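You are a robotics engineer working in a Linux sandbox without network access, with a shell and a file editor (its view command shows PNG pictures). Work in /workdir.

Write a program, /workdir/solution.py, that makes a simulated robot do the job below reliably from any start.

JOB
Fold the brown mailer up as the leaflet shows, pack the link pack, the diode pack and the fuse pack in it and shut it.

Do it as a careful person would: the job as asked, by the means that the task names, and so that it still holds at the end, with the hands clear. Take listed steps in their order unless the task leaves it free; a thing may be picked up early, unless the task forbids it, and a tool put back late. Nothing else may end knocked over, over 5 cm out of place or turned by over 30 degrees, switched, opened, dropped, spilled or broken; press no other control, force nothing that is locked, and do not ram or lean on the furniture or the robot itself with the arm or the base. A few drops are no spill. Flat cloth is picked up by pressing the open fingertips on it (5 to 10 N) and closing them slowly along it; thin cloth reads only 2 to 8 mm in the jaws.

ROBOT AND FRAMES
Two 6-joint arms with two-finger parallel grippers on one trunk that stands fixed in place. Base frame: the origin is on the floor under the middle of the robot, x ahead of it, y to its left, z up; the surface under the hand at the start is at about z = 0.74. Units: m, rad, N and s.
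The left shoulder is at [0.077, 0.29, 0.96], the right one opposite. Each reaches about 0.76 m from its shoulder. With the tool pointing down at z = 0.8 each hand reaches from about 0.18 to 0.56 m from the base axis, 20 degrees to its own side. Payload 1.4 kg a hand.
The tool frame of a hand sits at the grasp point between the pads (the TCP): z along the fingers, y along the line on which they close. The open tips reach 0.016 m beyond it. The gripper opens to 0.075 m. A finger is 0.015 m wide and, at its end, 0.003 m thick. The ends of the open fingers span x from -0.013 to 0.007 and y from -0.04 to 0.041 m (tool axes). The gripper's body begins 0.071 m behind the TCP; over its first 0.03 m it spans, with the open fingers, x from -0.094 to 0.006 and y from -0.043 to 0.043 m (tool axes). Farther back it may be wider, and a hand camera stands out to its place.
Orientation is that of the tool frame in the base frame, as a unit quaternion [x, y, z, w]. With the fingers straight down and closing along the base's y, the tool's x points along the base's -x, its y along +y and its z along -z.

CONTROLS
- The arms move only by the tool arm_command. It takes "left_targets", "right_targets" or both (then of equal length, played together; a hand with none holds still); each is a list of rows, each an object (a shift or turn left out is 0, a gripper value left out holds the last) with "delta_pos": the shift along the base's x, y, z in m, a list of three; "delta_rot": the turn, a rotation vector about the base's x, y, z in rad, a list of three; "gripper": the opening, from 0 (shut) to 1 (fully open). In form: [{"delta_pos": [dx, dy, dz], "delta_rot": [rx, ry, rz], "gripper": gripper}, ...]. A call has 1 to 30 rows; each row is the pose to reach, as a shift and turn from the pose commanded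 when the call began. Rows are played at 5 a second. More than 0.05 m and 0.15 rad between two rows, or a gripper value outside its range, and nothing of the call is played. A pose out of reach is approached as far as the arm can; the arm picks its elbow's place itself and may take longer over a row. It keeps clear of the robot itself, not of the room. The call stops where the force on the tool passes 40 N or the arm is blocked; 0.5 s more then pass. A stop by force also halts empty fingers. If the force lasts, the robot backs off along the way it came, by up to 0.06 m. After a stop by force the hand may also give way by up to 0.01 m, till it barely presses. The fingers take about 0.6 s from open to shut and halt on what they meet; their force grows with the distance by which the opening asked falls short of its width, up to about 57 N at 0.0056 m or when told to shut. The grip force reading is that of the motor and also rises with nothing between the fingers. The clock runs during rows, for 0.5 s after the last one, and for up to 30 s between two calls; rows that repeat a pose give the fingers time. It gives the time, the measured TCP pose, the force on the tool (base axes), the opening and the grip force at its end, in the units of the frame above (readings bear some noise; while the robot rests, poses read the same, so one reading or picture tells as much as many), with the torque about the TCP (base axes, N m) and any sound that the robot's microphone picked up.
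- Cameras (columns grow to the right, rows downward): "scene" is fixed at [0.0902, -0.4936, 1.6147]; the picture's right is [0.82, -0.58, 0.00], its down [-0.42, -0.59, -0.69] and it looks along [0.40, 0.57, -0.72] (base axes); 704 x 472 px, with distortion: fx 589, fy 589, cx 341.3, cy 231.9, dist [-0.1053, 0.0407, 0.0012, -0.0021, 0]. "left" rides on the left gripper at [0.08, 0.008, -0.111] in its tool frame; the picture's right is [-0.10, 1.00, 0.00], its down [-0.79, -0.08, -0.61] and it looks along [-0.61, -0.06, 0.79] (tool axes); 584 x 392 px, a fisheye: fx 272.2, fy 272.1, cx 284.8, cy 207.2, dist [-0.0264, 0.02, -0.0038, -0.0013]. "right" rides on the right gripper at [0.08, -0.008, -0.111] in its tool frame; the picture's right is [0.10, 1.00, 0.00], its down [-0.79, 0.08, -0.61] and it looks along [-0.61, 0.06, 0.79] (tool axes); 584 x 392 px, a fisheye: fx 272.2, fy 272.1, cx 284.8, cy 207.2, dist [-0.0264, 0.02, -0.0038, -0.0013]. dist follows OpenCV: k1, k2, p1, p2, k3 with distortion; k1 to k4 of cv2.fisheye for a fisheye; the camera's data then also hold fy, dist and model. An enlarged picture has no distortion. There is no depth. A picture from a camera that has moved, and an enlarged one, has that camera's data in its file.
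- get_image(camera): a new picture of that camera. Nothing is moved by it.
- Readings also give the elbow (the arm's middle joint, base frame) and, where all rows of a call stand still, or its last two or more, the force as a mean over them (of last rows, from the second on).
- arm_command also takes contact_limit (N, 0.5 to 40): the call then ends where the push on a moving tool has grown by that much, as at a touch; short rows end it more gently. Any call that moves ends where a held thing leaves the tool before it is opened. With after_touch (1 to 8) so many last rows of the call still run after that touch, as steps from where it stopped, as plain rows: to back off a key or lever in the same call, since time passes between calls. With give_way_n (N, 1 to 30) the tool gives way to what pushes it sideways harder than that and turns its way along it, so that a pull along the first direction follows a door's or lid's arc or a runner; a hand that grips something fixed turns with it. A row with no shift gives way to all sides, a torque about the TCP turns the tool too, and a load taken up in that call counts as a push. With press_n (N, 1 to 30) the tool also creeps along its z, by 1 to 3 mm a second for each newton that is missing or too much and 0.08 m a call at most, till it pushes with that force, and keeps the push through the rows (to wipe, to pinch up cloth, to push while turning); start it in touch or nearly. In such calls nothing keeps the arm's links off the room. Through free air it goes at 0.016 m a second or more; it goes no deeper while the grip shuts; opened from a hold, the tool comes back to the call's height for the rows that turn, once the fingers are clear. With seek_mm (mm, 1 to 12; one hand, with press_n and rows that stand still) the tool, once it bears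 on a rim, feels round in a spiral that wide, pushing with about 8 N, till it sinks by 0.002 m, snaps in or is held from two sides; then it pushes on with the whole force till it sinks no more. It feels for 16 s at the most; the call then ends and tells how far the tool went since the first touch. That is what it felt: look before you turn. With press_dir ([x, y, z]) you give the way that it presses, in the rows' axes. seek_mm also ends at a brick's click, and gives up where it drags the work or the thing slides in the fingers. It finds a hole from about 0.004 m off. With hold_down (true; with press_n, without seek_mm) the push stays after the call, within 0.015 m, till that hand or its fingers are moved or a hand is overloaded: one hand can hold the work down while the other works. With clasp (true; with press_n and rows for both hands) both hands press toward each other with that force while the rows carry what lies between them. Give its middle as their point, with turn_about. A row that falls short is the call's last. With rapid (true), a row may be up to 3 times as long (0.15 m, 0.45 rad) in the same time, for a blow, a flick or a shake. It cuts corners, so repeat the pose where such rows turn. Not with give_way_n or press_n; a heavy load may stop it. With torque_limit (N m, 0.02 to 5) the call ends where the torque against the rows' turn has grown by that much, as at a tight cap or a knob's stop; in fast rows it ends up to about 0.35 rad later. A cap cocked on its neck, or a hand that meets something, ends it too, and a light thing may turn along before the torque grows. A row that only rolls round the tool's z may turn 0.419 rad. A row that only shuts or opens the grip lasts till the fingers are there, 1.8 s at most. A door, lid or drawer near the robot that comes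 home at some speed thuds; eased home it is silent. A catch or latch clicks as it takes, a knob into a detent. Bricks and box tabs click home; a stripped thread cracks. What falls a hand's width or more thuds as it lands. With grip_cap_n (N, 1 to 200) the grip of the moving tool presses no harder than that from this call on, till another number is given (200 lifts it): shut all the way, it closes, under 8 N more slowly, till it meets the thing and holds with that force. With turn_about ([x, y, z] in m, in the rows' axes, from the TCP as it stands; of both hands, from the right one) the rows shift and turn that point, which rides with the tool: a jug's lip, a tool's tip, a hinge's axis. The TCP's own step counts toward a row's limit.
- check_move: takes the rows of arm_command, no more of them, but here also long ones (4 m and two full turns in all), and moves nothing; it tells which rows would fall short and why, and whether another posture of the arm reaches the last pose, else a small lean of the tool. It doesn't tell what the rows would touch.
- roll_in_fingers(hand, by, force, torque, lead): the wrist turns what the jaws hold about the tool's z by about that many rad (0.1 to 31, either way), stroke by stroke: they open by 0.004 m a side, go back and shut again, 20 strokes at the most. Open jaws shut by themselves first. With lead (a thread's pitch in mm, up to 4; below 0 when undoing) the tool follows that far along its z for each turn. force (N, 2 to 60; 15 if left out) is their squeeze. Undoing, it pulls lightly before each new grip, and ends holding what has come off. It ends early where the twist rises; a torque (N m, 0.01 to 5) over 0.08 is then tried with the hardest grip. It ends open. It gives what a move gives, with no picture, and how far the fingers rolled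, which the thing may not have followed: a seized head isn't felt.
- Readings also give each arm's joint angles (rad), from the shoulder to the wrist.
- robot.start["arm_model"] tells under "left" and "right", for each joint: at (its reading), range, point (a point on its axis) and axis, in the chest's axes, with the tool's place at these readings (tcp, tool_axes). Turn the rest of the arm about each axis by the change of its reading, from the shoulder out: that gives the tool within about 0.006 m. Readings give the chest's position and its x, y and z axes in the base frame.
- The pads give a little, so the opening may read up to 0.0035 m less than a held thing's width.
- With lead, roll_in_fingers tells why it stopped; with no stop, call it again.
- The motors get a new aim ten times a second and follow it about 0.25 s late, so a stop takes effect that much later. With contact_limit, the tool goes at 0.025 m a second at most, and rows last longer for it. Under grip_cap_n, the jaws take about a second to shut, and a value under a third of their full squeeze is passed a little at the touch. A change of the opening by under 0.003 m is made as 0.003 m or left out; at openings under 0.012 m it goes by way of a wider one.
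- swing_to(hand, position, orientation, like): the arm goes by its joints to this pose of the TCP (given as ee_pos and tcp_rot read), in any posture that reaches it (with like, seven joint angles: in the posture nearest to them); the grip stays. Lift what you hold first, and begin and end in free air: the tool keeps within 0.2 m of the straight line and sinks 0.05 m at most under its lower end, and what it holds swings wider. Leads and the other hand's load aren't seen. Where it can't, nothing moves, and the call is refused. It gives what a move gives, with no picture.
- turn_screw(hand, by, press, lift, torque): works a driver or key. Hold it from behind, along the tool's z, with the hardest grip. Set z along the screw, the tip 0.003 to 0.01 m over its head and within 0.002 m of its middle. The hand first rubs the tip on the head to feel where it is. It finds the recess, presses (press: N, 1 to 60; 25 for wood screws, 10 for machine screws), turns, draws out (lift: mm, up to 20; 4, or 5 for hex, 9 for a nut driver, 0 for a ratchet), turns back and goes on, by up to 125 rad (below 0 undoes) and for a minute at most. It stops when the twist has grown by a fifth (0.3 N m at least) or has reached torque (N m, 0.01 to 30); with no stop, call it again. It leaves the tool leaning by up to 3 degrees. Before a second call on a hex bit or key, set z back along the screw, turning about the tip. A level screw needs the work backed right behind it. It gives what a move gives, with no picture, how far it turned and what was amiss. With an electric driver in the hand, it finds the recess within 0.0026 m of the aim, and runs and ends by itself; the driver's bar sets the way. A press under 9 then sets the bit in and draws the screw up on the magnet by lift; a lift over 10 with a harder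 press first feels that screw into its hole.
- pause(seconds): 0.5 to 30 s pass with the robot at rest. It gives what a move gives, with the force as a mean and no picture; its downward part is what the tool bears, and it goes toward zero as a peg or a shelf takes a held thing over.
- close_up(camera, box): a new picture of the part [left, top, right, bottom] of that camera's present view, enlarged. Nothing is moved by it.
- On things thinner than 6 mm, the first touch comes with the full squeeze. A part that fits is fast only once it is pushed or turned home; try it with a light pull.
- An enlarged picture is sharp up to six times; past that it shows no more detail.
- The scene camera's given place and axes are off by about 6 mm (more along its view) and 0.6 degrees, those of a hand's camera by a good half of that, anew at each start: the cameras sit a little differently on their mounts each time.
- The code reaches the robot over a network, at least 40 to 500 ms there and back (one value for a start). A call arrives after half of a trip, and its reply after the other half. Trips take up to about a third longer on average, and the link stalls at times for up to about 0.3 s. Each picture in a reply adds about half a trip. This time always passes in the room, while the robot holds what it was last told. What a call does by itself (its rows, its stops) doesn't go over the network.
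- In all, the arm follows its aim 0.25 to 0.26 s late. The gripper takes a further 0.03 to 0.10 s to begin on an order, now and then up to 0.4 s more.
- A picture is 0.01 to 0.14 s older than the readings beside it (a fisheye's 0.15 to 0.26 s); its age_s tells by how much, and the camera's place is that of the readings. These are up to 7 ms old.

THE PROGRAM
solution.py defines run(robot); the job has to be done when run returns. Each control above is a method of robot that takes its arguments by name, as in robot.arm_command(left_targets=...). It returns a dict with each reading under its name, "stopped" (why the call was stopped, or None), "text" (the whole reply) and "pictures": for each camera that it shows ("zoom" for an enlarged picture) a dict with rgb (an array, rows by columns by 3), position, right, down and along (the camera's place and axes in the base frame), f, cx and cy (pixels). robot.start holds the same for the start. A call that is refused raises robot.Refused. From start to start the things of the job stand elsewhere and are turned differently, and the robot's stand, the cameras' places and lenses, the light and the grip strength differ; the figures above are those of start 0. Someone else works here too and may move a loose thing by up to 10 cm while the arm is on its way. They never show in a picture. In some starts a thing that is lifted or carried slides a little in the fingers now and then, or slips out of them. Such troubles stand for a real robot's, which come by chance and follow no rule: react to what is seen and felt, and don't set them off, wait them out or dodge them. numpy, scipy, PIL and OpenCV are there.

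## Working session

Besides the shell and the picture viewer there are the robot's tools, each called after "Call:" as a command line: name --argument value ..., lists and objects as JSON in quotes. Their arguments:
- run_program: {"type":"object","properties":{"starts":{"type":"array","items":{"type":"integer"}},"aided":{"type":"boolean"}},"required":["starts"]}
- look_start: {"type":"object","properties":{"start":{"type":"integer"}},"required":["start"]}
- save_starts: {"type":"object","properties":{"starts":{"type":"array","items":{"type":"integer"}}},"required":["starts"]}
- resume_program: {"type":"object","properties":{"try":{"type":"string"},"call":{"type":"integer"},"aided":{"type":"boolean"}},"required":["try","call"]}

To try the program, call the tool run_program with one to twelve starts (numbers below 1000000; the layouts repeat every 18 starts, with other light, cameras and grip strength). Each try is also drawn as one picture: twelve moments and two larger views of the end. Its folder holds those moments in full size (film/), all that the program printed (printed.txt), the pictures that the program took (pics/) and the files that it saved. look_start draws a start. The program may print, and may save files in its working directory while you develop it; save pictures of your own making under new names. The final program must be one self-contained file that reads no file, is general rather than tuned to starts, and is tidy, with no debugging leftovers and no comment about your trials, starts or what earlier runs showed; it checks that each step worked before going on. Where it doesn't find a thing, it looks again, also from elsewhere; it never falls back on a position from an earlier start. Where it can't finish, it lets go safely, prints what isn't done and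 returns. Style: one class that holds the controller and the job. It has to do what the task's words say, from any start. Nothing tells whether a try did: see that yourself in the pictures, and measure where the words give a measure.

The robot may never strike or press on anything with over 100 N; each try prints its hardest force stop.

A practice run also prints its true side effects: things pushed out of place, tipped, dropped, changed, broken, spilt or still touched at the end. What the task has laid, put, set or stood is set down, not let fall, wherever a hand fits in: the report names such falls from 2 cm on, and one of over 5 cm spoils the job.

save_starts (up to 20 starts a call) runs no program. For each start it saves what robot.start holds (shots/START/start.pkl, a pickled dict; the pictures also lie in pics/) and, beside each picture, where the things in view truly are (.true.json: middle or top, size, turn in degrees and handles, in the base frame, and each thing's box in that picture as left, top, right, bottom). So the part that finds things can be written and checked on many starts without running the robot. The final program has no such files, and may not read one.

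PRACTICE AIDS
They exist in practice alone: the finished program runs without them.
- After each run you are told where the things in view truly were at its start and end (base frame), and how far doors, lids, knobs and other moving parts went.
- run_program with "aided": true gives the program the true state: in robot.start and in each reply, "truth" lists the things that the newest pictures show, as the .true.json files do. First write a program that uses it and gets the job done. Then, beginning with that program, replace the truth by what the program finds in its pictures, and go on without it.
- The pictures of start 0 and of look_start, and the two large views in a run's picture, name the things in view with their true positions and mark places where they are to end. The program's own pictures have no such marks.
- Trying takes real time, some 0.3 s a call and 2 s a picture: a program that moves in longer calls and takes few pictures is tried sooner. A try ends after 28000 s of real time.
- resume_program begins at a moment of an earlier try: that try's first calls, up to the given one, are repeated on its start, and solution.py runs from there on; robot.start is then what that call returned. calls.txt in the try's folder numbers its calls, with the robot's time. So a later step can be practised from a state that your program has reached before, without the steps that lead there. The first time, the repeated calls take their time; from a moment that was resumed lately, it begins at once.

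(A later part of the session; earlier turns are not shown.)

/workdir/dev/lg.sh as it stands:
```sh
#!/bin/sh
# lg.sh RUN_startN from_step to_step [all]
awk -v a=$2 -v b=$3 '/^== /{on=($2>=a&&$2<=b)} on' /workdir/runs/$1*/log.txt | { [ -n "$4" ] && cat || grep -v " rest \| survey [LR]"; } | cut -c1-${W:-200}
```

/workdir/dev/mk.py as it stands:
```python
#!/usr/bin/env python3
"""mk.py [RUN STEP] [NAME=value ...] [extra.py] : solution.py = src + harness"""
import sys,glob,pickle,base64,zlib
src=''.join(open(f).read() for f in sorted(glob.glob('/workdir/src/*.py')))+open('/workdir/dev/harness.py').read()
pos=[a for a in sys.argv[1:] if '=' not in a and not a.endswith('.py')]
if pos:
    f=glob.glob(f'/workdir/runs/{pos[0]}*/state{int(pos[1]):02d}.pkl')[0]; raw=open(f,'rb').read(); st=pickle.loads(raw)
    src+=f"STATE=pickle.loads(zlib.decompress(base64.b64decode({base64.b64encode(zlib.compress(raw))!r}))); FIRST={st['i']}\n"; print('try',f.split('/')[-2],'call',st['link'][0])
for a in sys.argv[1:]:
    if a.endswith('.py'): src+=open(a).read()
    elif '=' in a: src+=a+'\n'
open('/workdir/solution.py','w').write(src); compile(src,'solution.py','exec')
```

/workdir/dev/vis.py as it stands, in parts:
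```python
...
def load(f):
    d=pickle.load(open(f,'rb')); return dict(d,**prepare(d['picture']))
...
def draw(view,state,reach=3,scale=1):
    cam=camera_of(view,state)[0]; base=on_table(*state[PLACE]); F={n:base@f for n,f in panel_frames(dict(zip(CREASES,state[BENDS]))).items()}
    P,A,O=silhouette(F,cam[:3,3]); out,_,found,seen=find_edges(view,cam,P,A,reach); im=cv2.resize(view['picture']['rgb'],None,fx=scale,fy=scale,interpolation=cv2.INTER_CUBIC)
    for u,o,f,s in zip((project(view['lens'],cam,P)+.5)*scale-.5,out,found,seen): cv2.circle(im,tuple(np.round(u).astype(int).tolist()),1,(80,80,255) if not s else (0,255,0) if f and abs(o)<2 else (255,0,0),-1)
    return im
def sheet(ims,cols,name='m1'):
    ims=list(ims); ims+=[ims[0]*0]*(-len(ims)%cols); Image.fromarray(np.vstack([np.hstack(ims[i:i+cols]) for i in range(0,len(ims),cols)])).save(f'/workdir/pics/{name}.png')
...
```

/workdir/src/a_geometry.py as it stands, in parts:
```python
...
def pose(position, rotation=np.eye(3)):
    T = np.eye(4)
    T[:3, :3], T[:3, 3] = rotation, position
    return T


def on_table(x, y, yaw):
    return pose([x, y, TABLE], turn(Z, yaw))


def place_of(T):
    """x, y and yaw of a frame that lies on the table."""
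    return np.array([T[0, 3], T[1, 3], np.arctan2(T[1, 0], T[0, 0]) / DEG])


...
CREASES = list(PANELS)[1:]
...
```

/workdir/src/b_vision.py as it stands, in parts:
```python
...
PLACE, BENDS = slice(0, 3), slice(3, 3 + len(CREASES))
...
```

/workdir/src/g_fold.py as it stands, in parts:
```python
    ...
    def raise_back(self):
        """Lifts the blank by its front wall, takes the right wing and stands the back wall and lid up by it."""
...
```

View /workdir/pics/m1.png

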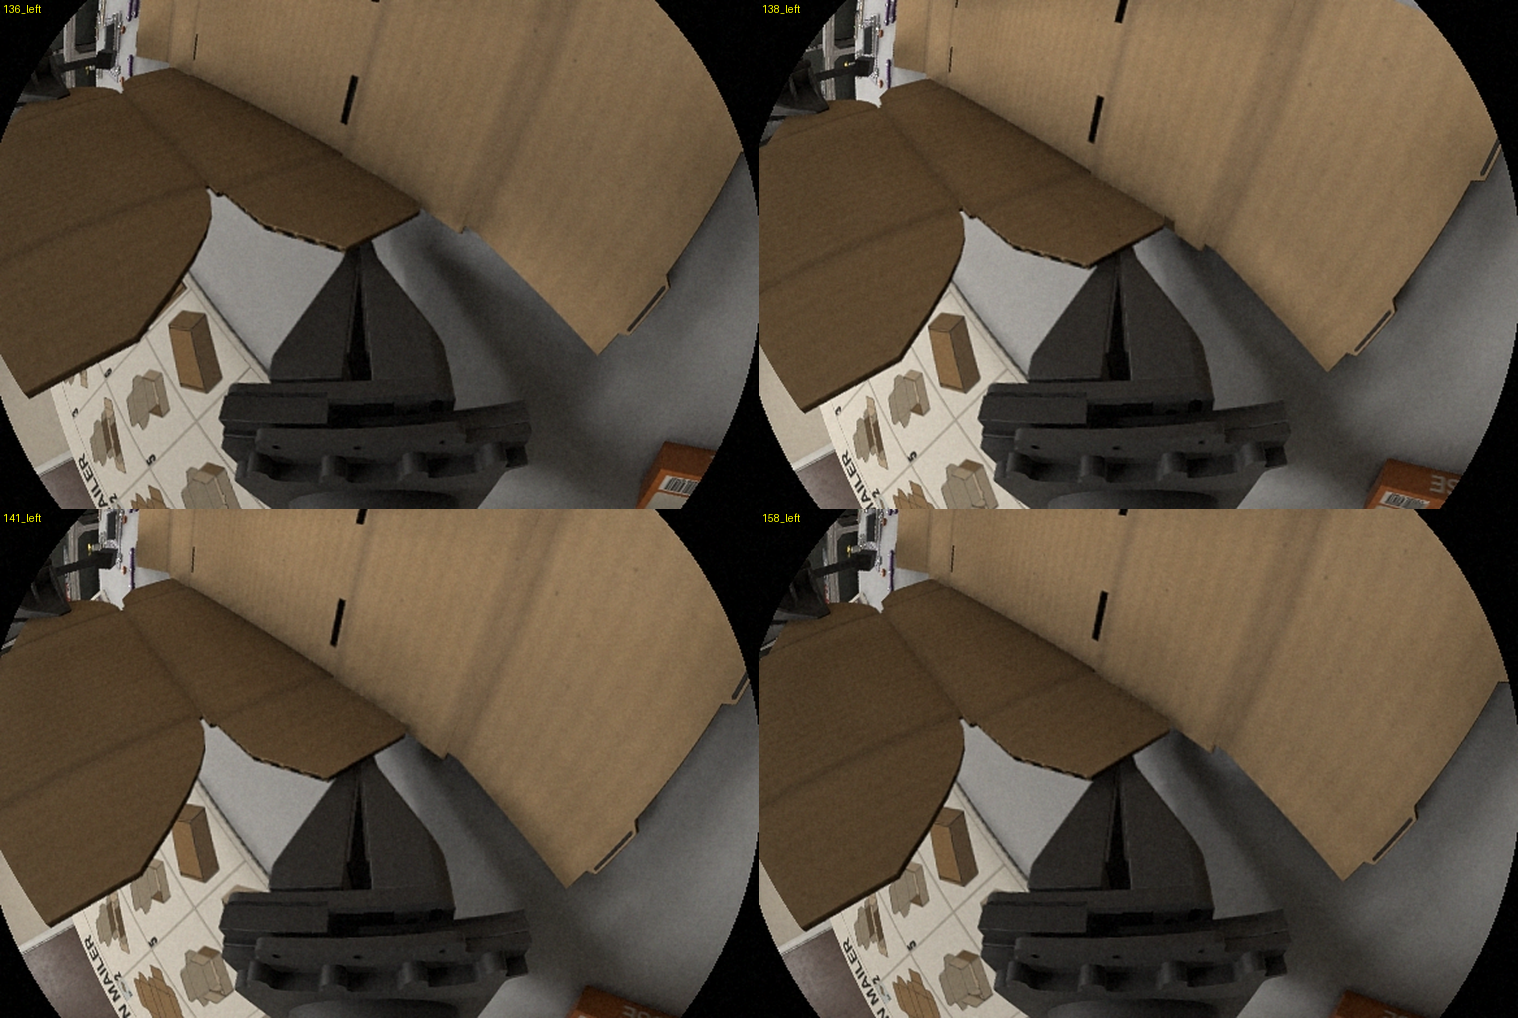

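```bash
cd /workdir; grep -n "^def " dev/chain.py | cut -c1-100; sed -n '/^def back(/,/^def backear/p' dev/chain.py | cut -c1-260 | head -40; tail -12 dev/chain.py | cut -c1-260; cat dev/e26.py dev/e27.py dev/e28.py | cut -c1-260
```

```text
2:def real(s): return type(s.robot).__name__!='Fake'
3:def up(T,z): return pose([0,0,z])@T
4:def back(T,d): return T@pose([0,0,-d])
5:def sided(h,T): return T if h=='right' else MIR@T@MIR
6:def face(F,x,y,ang,flip=1):
9:def fix(s): s.B=s.boxpose()@pose([-.0012,0,0])
10:def here(s,h): return inv(s.B)@s.aim[h]
11:def soft(T,g=None,d=(0,0,1)): return [(pose(np.array(d)*z)@T,g) for z in(.012,.007,.003,0)]
12:def finger(w,sides=(1,-1)):
15:def against(T,F,n,w=0,sides=(1,-1)):
19:def ground(T,w=0,z=.003): return up(T,z-ap(T,finger(w))[:,2].min())
20:def across(p,ty,tx,at=TIP):
22:def now(s,n): return s.truth[{'fw':'front wall','bw':'back wall','lid':'lid','tuck':'tuck flap'}.
23:def check(s,**lim):
25:def drag(s,x,y):
33:def pinch(s,jobs,rho,gap=.01):
51:def hold(s,h,T,F=15,g=0):
53:def unhold(s,h,more=()):
55:def frontwall(s,a0=17):
71:def FW(t): return pose([-.0565,0,.345*np.sin(t*D)],ry(.7*t))@hand([0,.06,.046],-90,0,-30)
72:def lidgrip(h,a,g=0,x=162,y=83,ang=122): return sided(h,face(frames({'bw':a,'rlw':g})['rlw'],x,-y
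73:def backwall(s):
90:def earpose(h,wall,t):
95:def ear(s,h,wall,top=140,secs=4):
101:def takelid(s,h,V=18):
108:def vee(h,phi,psi,r,ty,tx,w=None,X=-.006):
113:def heard(s): return ' '.join(l for l in s.last['text'].split('\n') if l.startswith('heard'))
114:def side(s,h):
130:def lock(s,h,free=True):
144:def relock(s,h):
149:def frontear(s,h,top=150,secs=4):
156:def straighten(s,h,V=18,H=2.5):
161:def letgo(s,h):
164:def park(h): return hand([-.05,K[h]*.21,.14],-K[h]*20,25,-K[h]*10)
165:def pack(s,h,name,Y,ty,w):
173:def highgrip(s,h,V=12):
176:def tuckpose(h,t):
180:def sweep(s,h,pf,ff,stages,secs,tag,other=None):
186:def tuck(s,h,top=126,secs=5):
191:def wingpose(h,g,lid=0):
195:def wing(s,h,top=155,secs=3.5,lid=0):
200:def frontgrip(s,h,V=8):
203:def frontfree(s,h):
205:def vpose(h,lam,t,r,tx,w=None,ty=18,Y=.02):
210:def shut(s,h):
def back(T,d): return T@pose([0,0,-d])
def sided(h,T): return T if h=='right' else MIR@T@MIR
def face(F,x,y,ang,flip=1):
    z=np.array([np.cos(ang*D),np.sin(ang*D),0]); yy=np.array([0,0,flip]); R=np.c_[np.cross(yy,z),yy,z]
    return F@pose(np.array([x,y,1.5])/1000-R@TIP,R)
def fix(s): s.B=s.boxpose()@pose([-.0012,0,0])
def here(s,h): return inv(s.B)@s.aim[h]
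def soft(T,g=None,d=(0,0,1)): return [(pose(np.array(d)*z)@T,g) for z in(.012,.007,.003,0)]
def finger(w,sides=(1,-1)):
    z=np.linspace(.016,-.052,35); L=[-.052,-.035,-.01,.016]; x=np.interp(z,L,[-.085,-.05,-.027,-.005]); t=np.interp(z,L,[.026,.018,.007,.003])
    return np.vstack([np.c_[.007+u*(x-.007),k*(w/2+v*t),z] for k in sides for u in(0,.25,.5,.75,1) for v in(0,1)])
def against(T,F,n,w=0,sides=(1,-1)):
    X=ap(inv(F[n])@T,finger(w,sides)); poly=corners(n)[:,:2].astype(np.float32)
    m=np.array([cv2.pointPolygonTest(poly*1000,(float(p[0]*1000),float(p[1]*1000)),False)>=0 for p in X])
    return pose(-F[n][:3,2]*X[m,2].max())@T
def ground(T,w=0,z=.003): return up(T,z-ap(T,finger(w))[:,2].min())
def across(p,ty,tx,at=TIP):
    R=rx(ty)@ry(-tx)@DOWN; return pose(np.array(p,float)-R@at,R)
def now(s,n): return s.truth[{'fw':'front wall','bw':'back wall','lid':'lid','tuck':'tuck flap'}.get(n) or {'l':'left ','r':'right '}[n[0]]+{'fe':'front ear','be':'back ear','ow':'outer wall','wt':'wall top','iw':'inner wall','lw':'lid wing'}[n[1:]]]['now']
def check(s,**lim):
    if real(s) and any(now(s,n)<v for n,v in lim.items()): print('CHECK FAILED',lim); raise SystemExit
def drag(s,x,y):
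    X=inv(s.B)@pose([x,y,.74]); H={h:hand([0,k*.135,.003],0,10,-k*10) for h,k in K.items()}
    for h in HANDS: s.jump(h,up(H[h],.08))
    s.move(**{h:[(up(H[h],.008),0),(up(H[h],.004),0),(H[h],0,[0,0,-2]),(H[h],0,[0,0,-6])] for h in HANDS},step=.015,hold=0)
    f={h:(X@H[h]-H[h])[:3,3] for h in HANDS}; f={h:2.4*f[h]/np.linalg.norm(f[h])-6*Z for h in HANDS}
    s.move(**{h:[(H[h],0,f[h]),(X@H[h],0,f[h]),(X@H[h],0,-6*Z),(X@H[h],0,0*Z),(up(X@H[h],.05),0)] for h in HANDS},step=.008); s.tell('dragged')
    if not real(s): s.truth['brown mailer'].update(centre=[x,y,.741],yaw=-90)
    fix(s)
def pinch(s,jobs,rho,gap=.01):
    J={}
    for h,(P,out,width,yaw,tx,ty) in jobs.items():
        P=np.array(P); out=np.array(out); J[h]=dict(P=P,out=out,axis=np.cross(out,Z),side=-np.sign(hand(P,yaw,tx,ty)[:3,1]@out),edge=P@out+width,o=(yaw,tx,ty))
    toe=lambda h,w:np.array([.001,J[h]['side']*(w/2+.001),.016])
    def G(h,a,w):
        j=J[h]; R=rod(j['axis'],a*D); return pose(j['P']-R@j['P'],R)@hand(j['P'],*j['o'],toe(h,w))
    def go(f,**kw): s.move(**{h:f(h) for h in J},**kw)
    s.travel(**{h:(up(G(h,4,.075),.04),1) for h in J}); go(lambda h:up(G(h,4,.075),.008),hold=0)
    go(lambda h:[(G(h,4,.075),1,[0,0,-2])]*2+[(G(h,4,.075),1,[0,0,-14])],step=.004,hold=0); s.tell('press',J)
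    for h,j in J.items():
    def V(lam,t,r,tx,w,ty,F): return *vpose(h,lam,t,r,tx,w,ty),F
    stage('form',[V(0,80,.042,-5,.058,40,0),V(3,97,.04,-5,.054,39,1),V(6,110,.038,-5,.046,38,1.5)],step=.007,grip_cap_n=14,hold=0)
    stage('pinch',[V(9,118,.037,-5,None,37,1.5),V(13,122,.036,-5,None,36,2)],step=.006,hold=1)
    stage('l36',[V(24,122,.036,-3,None,30,2),V(36,122,.036,5,None,24,2)],step=.009,hold=0); s.held+=('fw',)
    stage('l56',[V(46,122,.036,15,None,20,1.5),V(56,121,.036,24,None,18,1.5)],step=.009,hold=0)
    stage('l68',[V(68,118,.036,32,None,18,1.5)],step=.008,hold=0,gain=.5); s.shot('l68',(0,0,.08),.14)
    def L(lam,tx,F,r,w):
        X=frames({'bw':88,'lid':lam})['lid']; T=hand(ap(X,[.2305-r,k*.02,0]),-k*90,tx,-k*18); sg=np.sign(T[0,1])
        return hand(ap(X,[.2305-r,k*.02,0]),-k*90,tx,-k*18,np.array([.001,sg*(w/2+.0015),.016])),w/.075,F
    stage('open',[L(69,26,2,.032,.046),L(71,15,2.5,.028,.055),L(75,4,3,.026,.06)],step=.006,hold=0,gain=0)
    stage('l90',[L(83,-4,4,.025,.06),L(92,-8,6,.024,.06),L(92,-8,10,.024,.06)],step=.008,hold=2); print(heard(s)); s.take(s.robot.pause(seconds=12))
    T=here(s,h); s.move(**{h:[(T,None,0*Z),up(T,.025),up(T,.09)]},step=.02,hold=3); s.tell('shut',[h]); s.shot('shut',(0,0,.05),.14); s.take(s.robot.pause(seconds=3)); s.tell('later',[h])
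def main(robot):
    s=begin(robot); s.ang={}; s.held=()
    drag(s,.375,.045); s.travel(right=hand([0,-.2,.08],0,10,10)); s.held=('liw','riw','low','row','lwt','rwt')
    for h,k in K.items():
        pinch(s,{h:([-.008,k*.171,.003],[0,k,0],.0665,0,10,0)},48); fix(s)
        if k>0: s.travel(left=hand([0,.2,.12],-40,10,-20))
    check(s,riw=12,liw=12); s.ang.update(liw=20,riw=20); s.held=('fw','floor')
    pinch(s,{'right':([-.052,-.06,.003],[-1,0,0],.069,90,0,20)},44); fix(s); check(s,fw=12)
    frontwall(s); check(s,fw=75); fix(s); backwall(s); check(s,bw=70)
    ear(s,'left','bw'); ear(s,'left','fw'); s.shot('ears',(0,0,.05),.2); fix(s)
    takelid(s,'left'); fix(s)
    ear(s,'right','bw'); ear(s,'right','fw'); s.shot('ears2',(0,0,.05),.2); fix(s); check(s,fw=70,rfe=60,rbe=60)
    side(s,'right')
def main(robot):
    s=begin(robot); s.ang.update(fw=88,lfe=-14,rfe=-14); fix(s); backwall(s); check(s,bw=70)
    takelid(s,'left'); fix(s)
    ear(s,'right','bw'); ear(s,'right','fw'); s.shot('ears',(0,0,.05),.2); fix(s)
    takelid(s,'right'); fix(s)
    ear(s,'left','bw'); ear(s,'left','fw'); s.shot('ears2',(0,0,.05),.2); fix(s); check(s,fw=70,lfe=60,lbe=60)
    side(s,'left')
def main(robot):
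    s=begin(robot); s.ang.update(fw=88,lfe=-14,rfe=-14,bw=86); fix(s); straighten(s,'left'); fix(s)
    ear(s,'right','bw',135,3); frontear(s,'right'); fix(s); check(s,fw=70,rfe=60,rbe=60)
    side(s,'right'); check(s,row=80,rwt=60); fix(s)
    takelid(s,'right'); fix(s); straighten(s,'right'); fix(s)
    ear(s,'left','bw',135,3); frontear(s,'left'); s.shot('ears2',(0,0,.05),.2); fix(s); check(s,fw=70,lfe=60,lbe=60)
    side(s,'left'); check(s,low=80,lwt=60); fix(s)
```

```bash
cd /workdir
cat >> dev/vis.py <<'E'
def tstate(v,state=None):
    s=(v['state'] if state is None else state).copy(); m=v['truth']['brown mailer']
    s[PLACE]=place_of(v['G']@on_table(*m['centre'][:2],m['yaw']+90)@pose([-.0012,0,0]))
    for c,a in v['angles'].items(): s[BENDS][CREASES.index(c)]=a
    return s
def V(run,n): return load(glob.glob(f'/workdir/runs/{run}*/v{n:03d}.pkl')[0])
E
cat > /tmp/a1.py <<'E'
exec(open('/workdir/dev/vis.py').read())
vs=[V('062_start3',n) for n in (24,25,26,27,29,21)]
sheet([draw(v,tstate(v),scale=1) for v in vs],3)
E
python3 /tmp/a1.py
```

```text
(no output)
```

View /workdir/pics/m1.png

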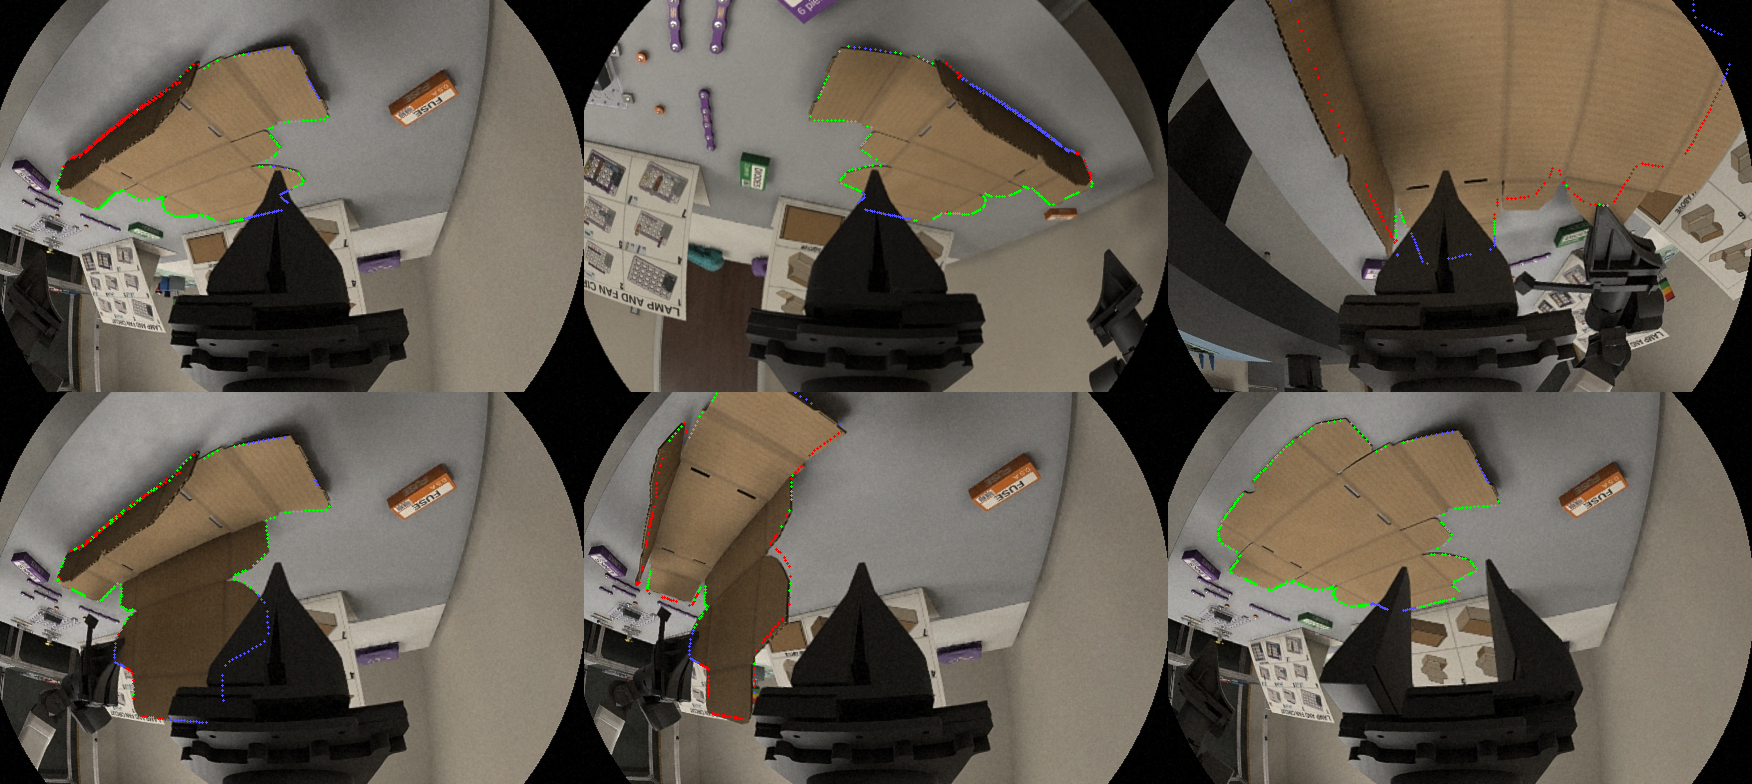

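```bash
cd /workdir; wc -l src/*.py dev/harness.py dev/mk.py; cat src/a_geometry.py
```

```text
  254 src/a_geometry.py
  347 src/b_vision.py
  126 src/c_poses.py
  165 src/d_control.py
   57 src/e_seeing.py
  169 src/f_packs.py
  366 src/g_fold.py
  103 dev/harness.py
   12 dev/mk.py
 1599 total
"""Folds the brown mailer, packs the link, diode and fuse packs in it and shuts it.

Lengths are in metres and angles in degrees, joint angles in radians. The mailer's frame lies on the table under the
middle of its floor, with x toward the lid and y to the left. Hand poses in it are written as for the left hand and
are mirrored for the right one, so y always points to the hand's own side.
"""
import re

import cv2
import numpy as np
from scipy.ndimage import map_coordinates
from scipy.spatial.transform import Rotation

DEG = np.pi / 180
X, Y, Z = np.eye(3)
TABLE = 0.74
LEFT, RIGHT = HANDS = ('left', 'right')
SIGN = {LEFT: 1, RIGHT: -1}
OTHER = {LEFT: RIGHT, RIGHT: LEFT}
MIRROR = np.diag([1., -1, 1, 1])
SHOULDER = {hand: np.array([.06, .3 * k, .96]) for hand, k in SIGN.items()}

# The arms: joint ranges, servo stiffness, friction band, backlash and sag under load, from shoulder to wrist.
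HOME = np.array([0, 0, np.pi / 2, np.pi / 2, np.pi / 2, 0])
LOWEST = np.array([-2.583, -1.5359, .0349, -1.5359, .0349, -2.0595])
HIGHEST = np.array([3.019, 2.0595, 3.0543, 1.5359, 3.1067, 2.0595])
SERVO = np.array([80., 80, 80, 10, 10, 10])
FRICTION = np.array([.006, .028, .015, .014, .015, .014])
BIAS = np.array([0, .004, .002, .001, 0, 0])
BACKLASH = np.array([.0033, .0012, 0, .002, .0014, .0008])
SAG = np.array([0, .0009, .001, .008, .005, 0])
DOWN = np.diag([-1., 1, -1])
TIP = np.array([.001, 0, .016])
JAWS = .075


def turn(axis, degrees):
    """Rotation matrix about a unit axis."""
    cross = np.array([[0, -axis[2], axis[1]], [axis[2], 0, -axis[0]], [-axis[1], axis[0], 0]])
    return np.eye(3) + np.sin(degrees * DEG) * cross + (1 - np.cos(degrees * DEG)) * cross @ cross


def from_vector(vector):
    return Rotation.from_rotvec(vector).as_matrix()


def to_vector(matrix):
    return Rotation.from_matrix(matrix).as_rotvec()


def unit(vectors):
    return vectors / (np.linalg.norm(vectors, axis=-1, keepdims=True) + 1e-12)


def pose(position, rotation=np.eye(3)):
    T = np.eye(4)
    T[:3, :3], T[:3, 3] = rotation, position
    return T


def on_table(x, y, yaw):
    return pose([x, y, TABLE], turn(Z, yaw))


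def place_of(T):
    """x, y and yaw of a frame that lies on the table."""
    return np.array([T[0, 3], T[1, 3], np.arctan2(T[1, 0], T[0, 0]) / DEG])


def invert(T):
    return pose(-T[:3, :3].T @ T[:3, 3], T[:3, :3].T)


def apply(T, points):
    return np.asarray(points, float) @ T[:3, :3].T + T[:3, 3]


def blend(A, B, share):
    rotation = from_vector(share * to_vector(B[:3, :3] @ A[:3, :3].T)) @ A[:3, :3]
    return pose(A[:3, 3] + share * (B[:3, 3] - A[:3, 3]), rotation)


def steps_between(A, B, step, angle):
    """How many steps of the given length and angle (rad) lead from A to B."""
    return max(np.linalg.norm(B[:3, 3] - A[:3, 3]) / step, np.linalg.norm(to_vector(B[:3, :3] @ A[:3, :3].T)) / angle)


def shifted(T, x=0., y=0., z=0.):
    return pose([x, y, z]) @ T


def backed(T, distance):
    return T @ pose([0, 0, -distance])


def sided(hand, T):
    return T if hand == LEFT else MIRROR @ T @ MIRROR


def forward(hand, joints):
    """Tool pose, points on the joints' axes and those axes, in the base frame."""
    k = SIGN[hand]
    points = np.array([[.06, 0, -.0409], [.08, 0, 0], [.08, 0, .264], [.325, 0, .324], [.3645, 0, .25],
                       [.325, 0, .2146], [.281, 0, .0837]]) + SHOULDER[hand] * [0, 1, 1]
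    axes = np.array([-k * Z, Y, Y, Y, k * X, k * Z])
    rotation = DOWN
    for i in range(6):
        R = turn(axes[i], (joints[i] - HOME[i]) / DEG)
        points[i + 1:] = (points[i + 1:] - points[i]) @ R.T + points[i]
        axes[i + 1:] = axes[i + 1:] @ R.T
        rotation = R @ rotation
    return pose(points[6], rotation), points[:6], axes


def inverse(hand, T):
    """Joint angles for a tool pose, and the margin to their limits (below zero: out of reach)."""
    k = SIGN[hand]
    wrist = apply(T, [-.044, 0, -.1663]) - SHOULDER[hand]
    azimuth = np.arctan2(wrist[1], wrist[0])
    R = turn(Z, -azimuth / DEG) @ T[:3, :3] @ DOWN
    pitch = np.arctan2(R[0, 2], R[2, 2])
    out, up = np.hypot(wrist[0], wrist[1]) + .074 * np.sin(pitch) - .02, wrist[2] + .074 * np.cos(pitch)
    upper, lower = .264, np.hypot(.245, .06)
    stretch = (out ** 2 + up ** 2 - upper ** 2 - lower ** 2) / (2 * upper * lower)
    bend = np.arccos(np.clip(stretch, -1, 1))
    shoulder = np.arctan2(out, up) - np.arctan2(lower * np.sin(bend), upper + lower * np.cos(bend))
    elbow = bend + np.arctan2(.06, .245)
    joints = np.array([-k * azimuth, shoulder, elbow, pitch - shoulder - elbow + np.pi,
                       np.pi / 2 - k * np.arcsin(np.clip(R[1, 2], -1, 1)), k * np.arctan2(R[1, 0], R[1, 1])])
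    return np.clip(joints, LOWEST, HIGHEST), min((joints - LOWEST).min(), (HIGHEST - joints).min(), 1 - stretch)


def nearest_joints(hand, T):
    """Joint angles for a tool pose; where the wrist is at a limit, the tool leans and the fingertips keep their place."""
    joints, margin = inverse(hand, T)
    for _ in range(5 if margin < .05 else 0):
        joints = np.clip(joints, LOWEST + .05, HIGHEST - .05)
        near, points, axes = forward(hand, joints)
        levers = np.cross(axes, apply(near, TIP) - points)[:3]
        joints[:3] += np.linalg.solve(levers @ levers.T + 1e-4 * np.eye(3), levers @ (T - near)[:3] @ np.r_[TIP, 1])
    return joints


def sag(T, points, axes):
    """How far the arm's own weight bends each joint."""
    masses = [(1.2, (points[1] + points[2]) / 2, 2), (1., (points[2] + points[3]) / 2, 3), (.4, points[3], 3),
              (.4, points[4], 4), (.35, points[5], 5), (.5, apply(T, [-.044, 0, -.09]), 6)]
    torque = np.zeros(6)
    for mass, centre, carriers in masses:
        torque[:carriers] -= 9.81 * mass * np.cross(axes, centre - points)[:carriers, 2]
    return SAG * torque


def off_deck(T, gap):
    """A pose, moved ahead as far as it takes to keep the fingers' roots off the robot's deck."""
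    roots = apply(T, [[x, side * (gap / 2 + .026), z] for x in (.007, -.094) for side in (1, -1) for z in (-.052, -.066)])
    return shifted(T, max(0, np.minimum(.169 - roots[:, 0], .9 - roots[:, 2]).max()))


def finger_tip(side, gap):
    """The tip of one finger in the tool frame."""
    return TIP + side * gap / 2 * Y


def upright(point, yaw=0., lean_x=0., lean_y=0., at=TIP):
    """Tool pose with the tool point `at` on `point` and the fingers leaning toward x and y."""
    R = from_vector(np.array([lean_y, -lean_x, 0]) * DEG) @ turn(Z, yaw) @ DOWN
    return pose(point - R @ at, R)


def astride(point, lean_x, lean_y, at=TIP):
    """Like upright, with the jaws closing square to x."""
    R = turn(X, lean_y) @ turn(Y, -lean_x) @ DOWN
    return pose(point - R @ at, R)


def face_grip(frame, x, y, heading):
    """Tool pose that holds a panel by its faces, with the tips at x, y of the flat blank."""
    along = turn(Z, heading) @ X
    R = np.c_[np.cross(-Z, along), -Z, along]
    return frame @ pose([x, y, CARD / 2] - R @ TIP, R)


def finger_points(gap, sides=(1, -1)):
    """Points on the fingers' faces in the tool frame."""
    z = np.linspace(.016, -.052, 35)
    levels = [-.052, -.035, -.01, .016]
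    back, thick = np.interp(z, levels, [-.085, -.05, -.027, -.005]), np.interp(z, levels, [.026, .018, .007, .003])
    return np.vstack([np.c_[.007 + u * (back - .007), side * (gap / 2 + v * thick), z]
                      for side in sides for u in np.linspace(0, 1, 5) for v in (0, 1)])


def build_panels():
    """The blank's panels: parent, a point on the crease, the crease's direction and the outline."""
    def both(half):
        return half + [(x, -y) for x, y in half[::-1]]

    ear = [(59.5, 100), (119, 100), (117.5, 126), (103, 152.5), (64, 152.5), (59.5, 148)]
    wing = [(123, 92), (223, 92), (204, 147), (168, 147), (145, 131), (130, 115), (124, 100)]
    tuck = [(288.5, 67.5), (285.8, 77.5), (278.5, 84.8), (268.5, 87.5), (230.5, 87.5)]
    panels = {'floor': (None, (0, 0), Z, both([(56.5, 103), (-56.5, 103)])),
              'front': ('floor', (-56.5, 0), Y, both([(-56.5, 100), (-121.5, 100)])),
              'back': ('floor', (56.5, 0), -Y, both([(121.8, 100), (56.5, 100)])),
              'lid': ('back', (121.8, 0), -Y, both([(230.5, 92), (121.8, 92)])),
              'tuck': ('lid', (230.5, 0), -Y, both(tuck))}
    for hand, k in SIGN.items():
        for name, parent, crease, outline in (
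                ('front ear', 'front', 100, [(-x, y) for x, y in ear[::-1]]),
                ('back ear', 'back', 100, ear),
                ('outer', 'floor', 103.2, [(-57.5, 103.2), (57.5, 103.2), (57.5, 168.3), (-57.5, 168.3)]),
                ('top', f'{hand} outer', 168.3, [(-54, 168.3), (54, 168.3), (54, 175), (-54, 175)]),
                ('inner', f'{hand} top', 175, [(-54, 175), (54, 175), (51, 237.5), (-51, 237.5)]),
                ('wing', 'lid', 92, wing)):
            panels[f'{hand} {name}'] = (parent, (0, k * crease), k * X, [(x, k * y) for x, y in outline[::k]])
    return {name: (parent, np.r_[np.array(point) / 1000, CARD / 2], axis, np.array(outline) / 1000)
            for name, (parent, point, axis, outline) in panels.items()}


CARD = .003
PANELS = build_panels()
CREASES = list(PANELS)[1:]


def panel_frames(angles):
    """Where each panel is, in the mailer's frame, with its creases bent by these angles."""
    frames = {None: np.eye(4)}
    for name, (parent, point, axis, _) in PANELS.items():
        R = turn(axis, angles.get(name, 0))
        frames[name] = frames[parent] @ pose(point - R @ point, R)
    return frames


def panel(name, **angles):
    """Frame of one panel of the left half; angles name its creases without the side."""
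    def full(short):
        short = short.replace('_', ' ')
        return short if short in PANELS else f'left {short}'

    return panel_frames({full(crease): angle for crease, angle in angles.items()})[full(name)]


def within(outline, points):
    """Which points lie inside a convex, anticlockwise outline."""
    edges = np.roll(outline, -1, 0) - outline
    normals = np.c_[edges[:, 1], -edges[:, 0]]
    return (points[:, :2] @ normals.T <= (outline * normals).sum(1)).all(1)


def against(T, frame, name, gap=0., sides=(1, -1)):
    """Moves a tool pose along a panel's normal until the fingers just touch its outer face."""
    points = apply(invert(frame) @ T, finger_points(gap, sides))
    return pose(-frame[:3, 2] * points[within(PANELS[name][3], points), 2].max()) @ T
```

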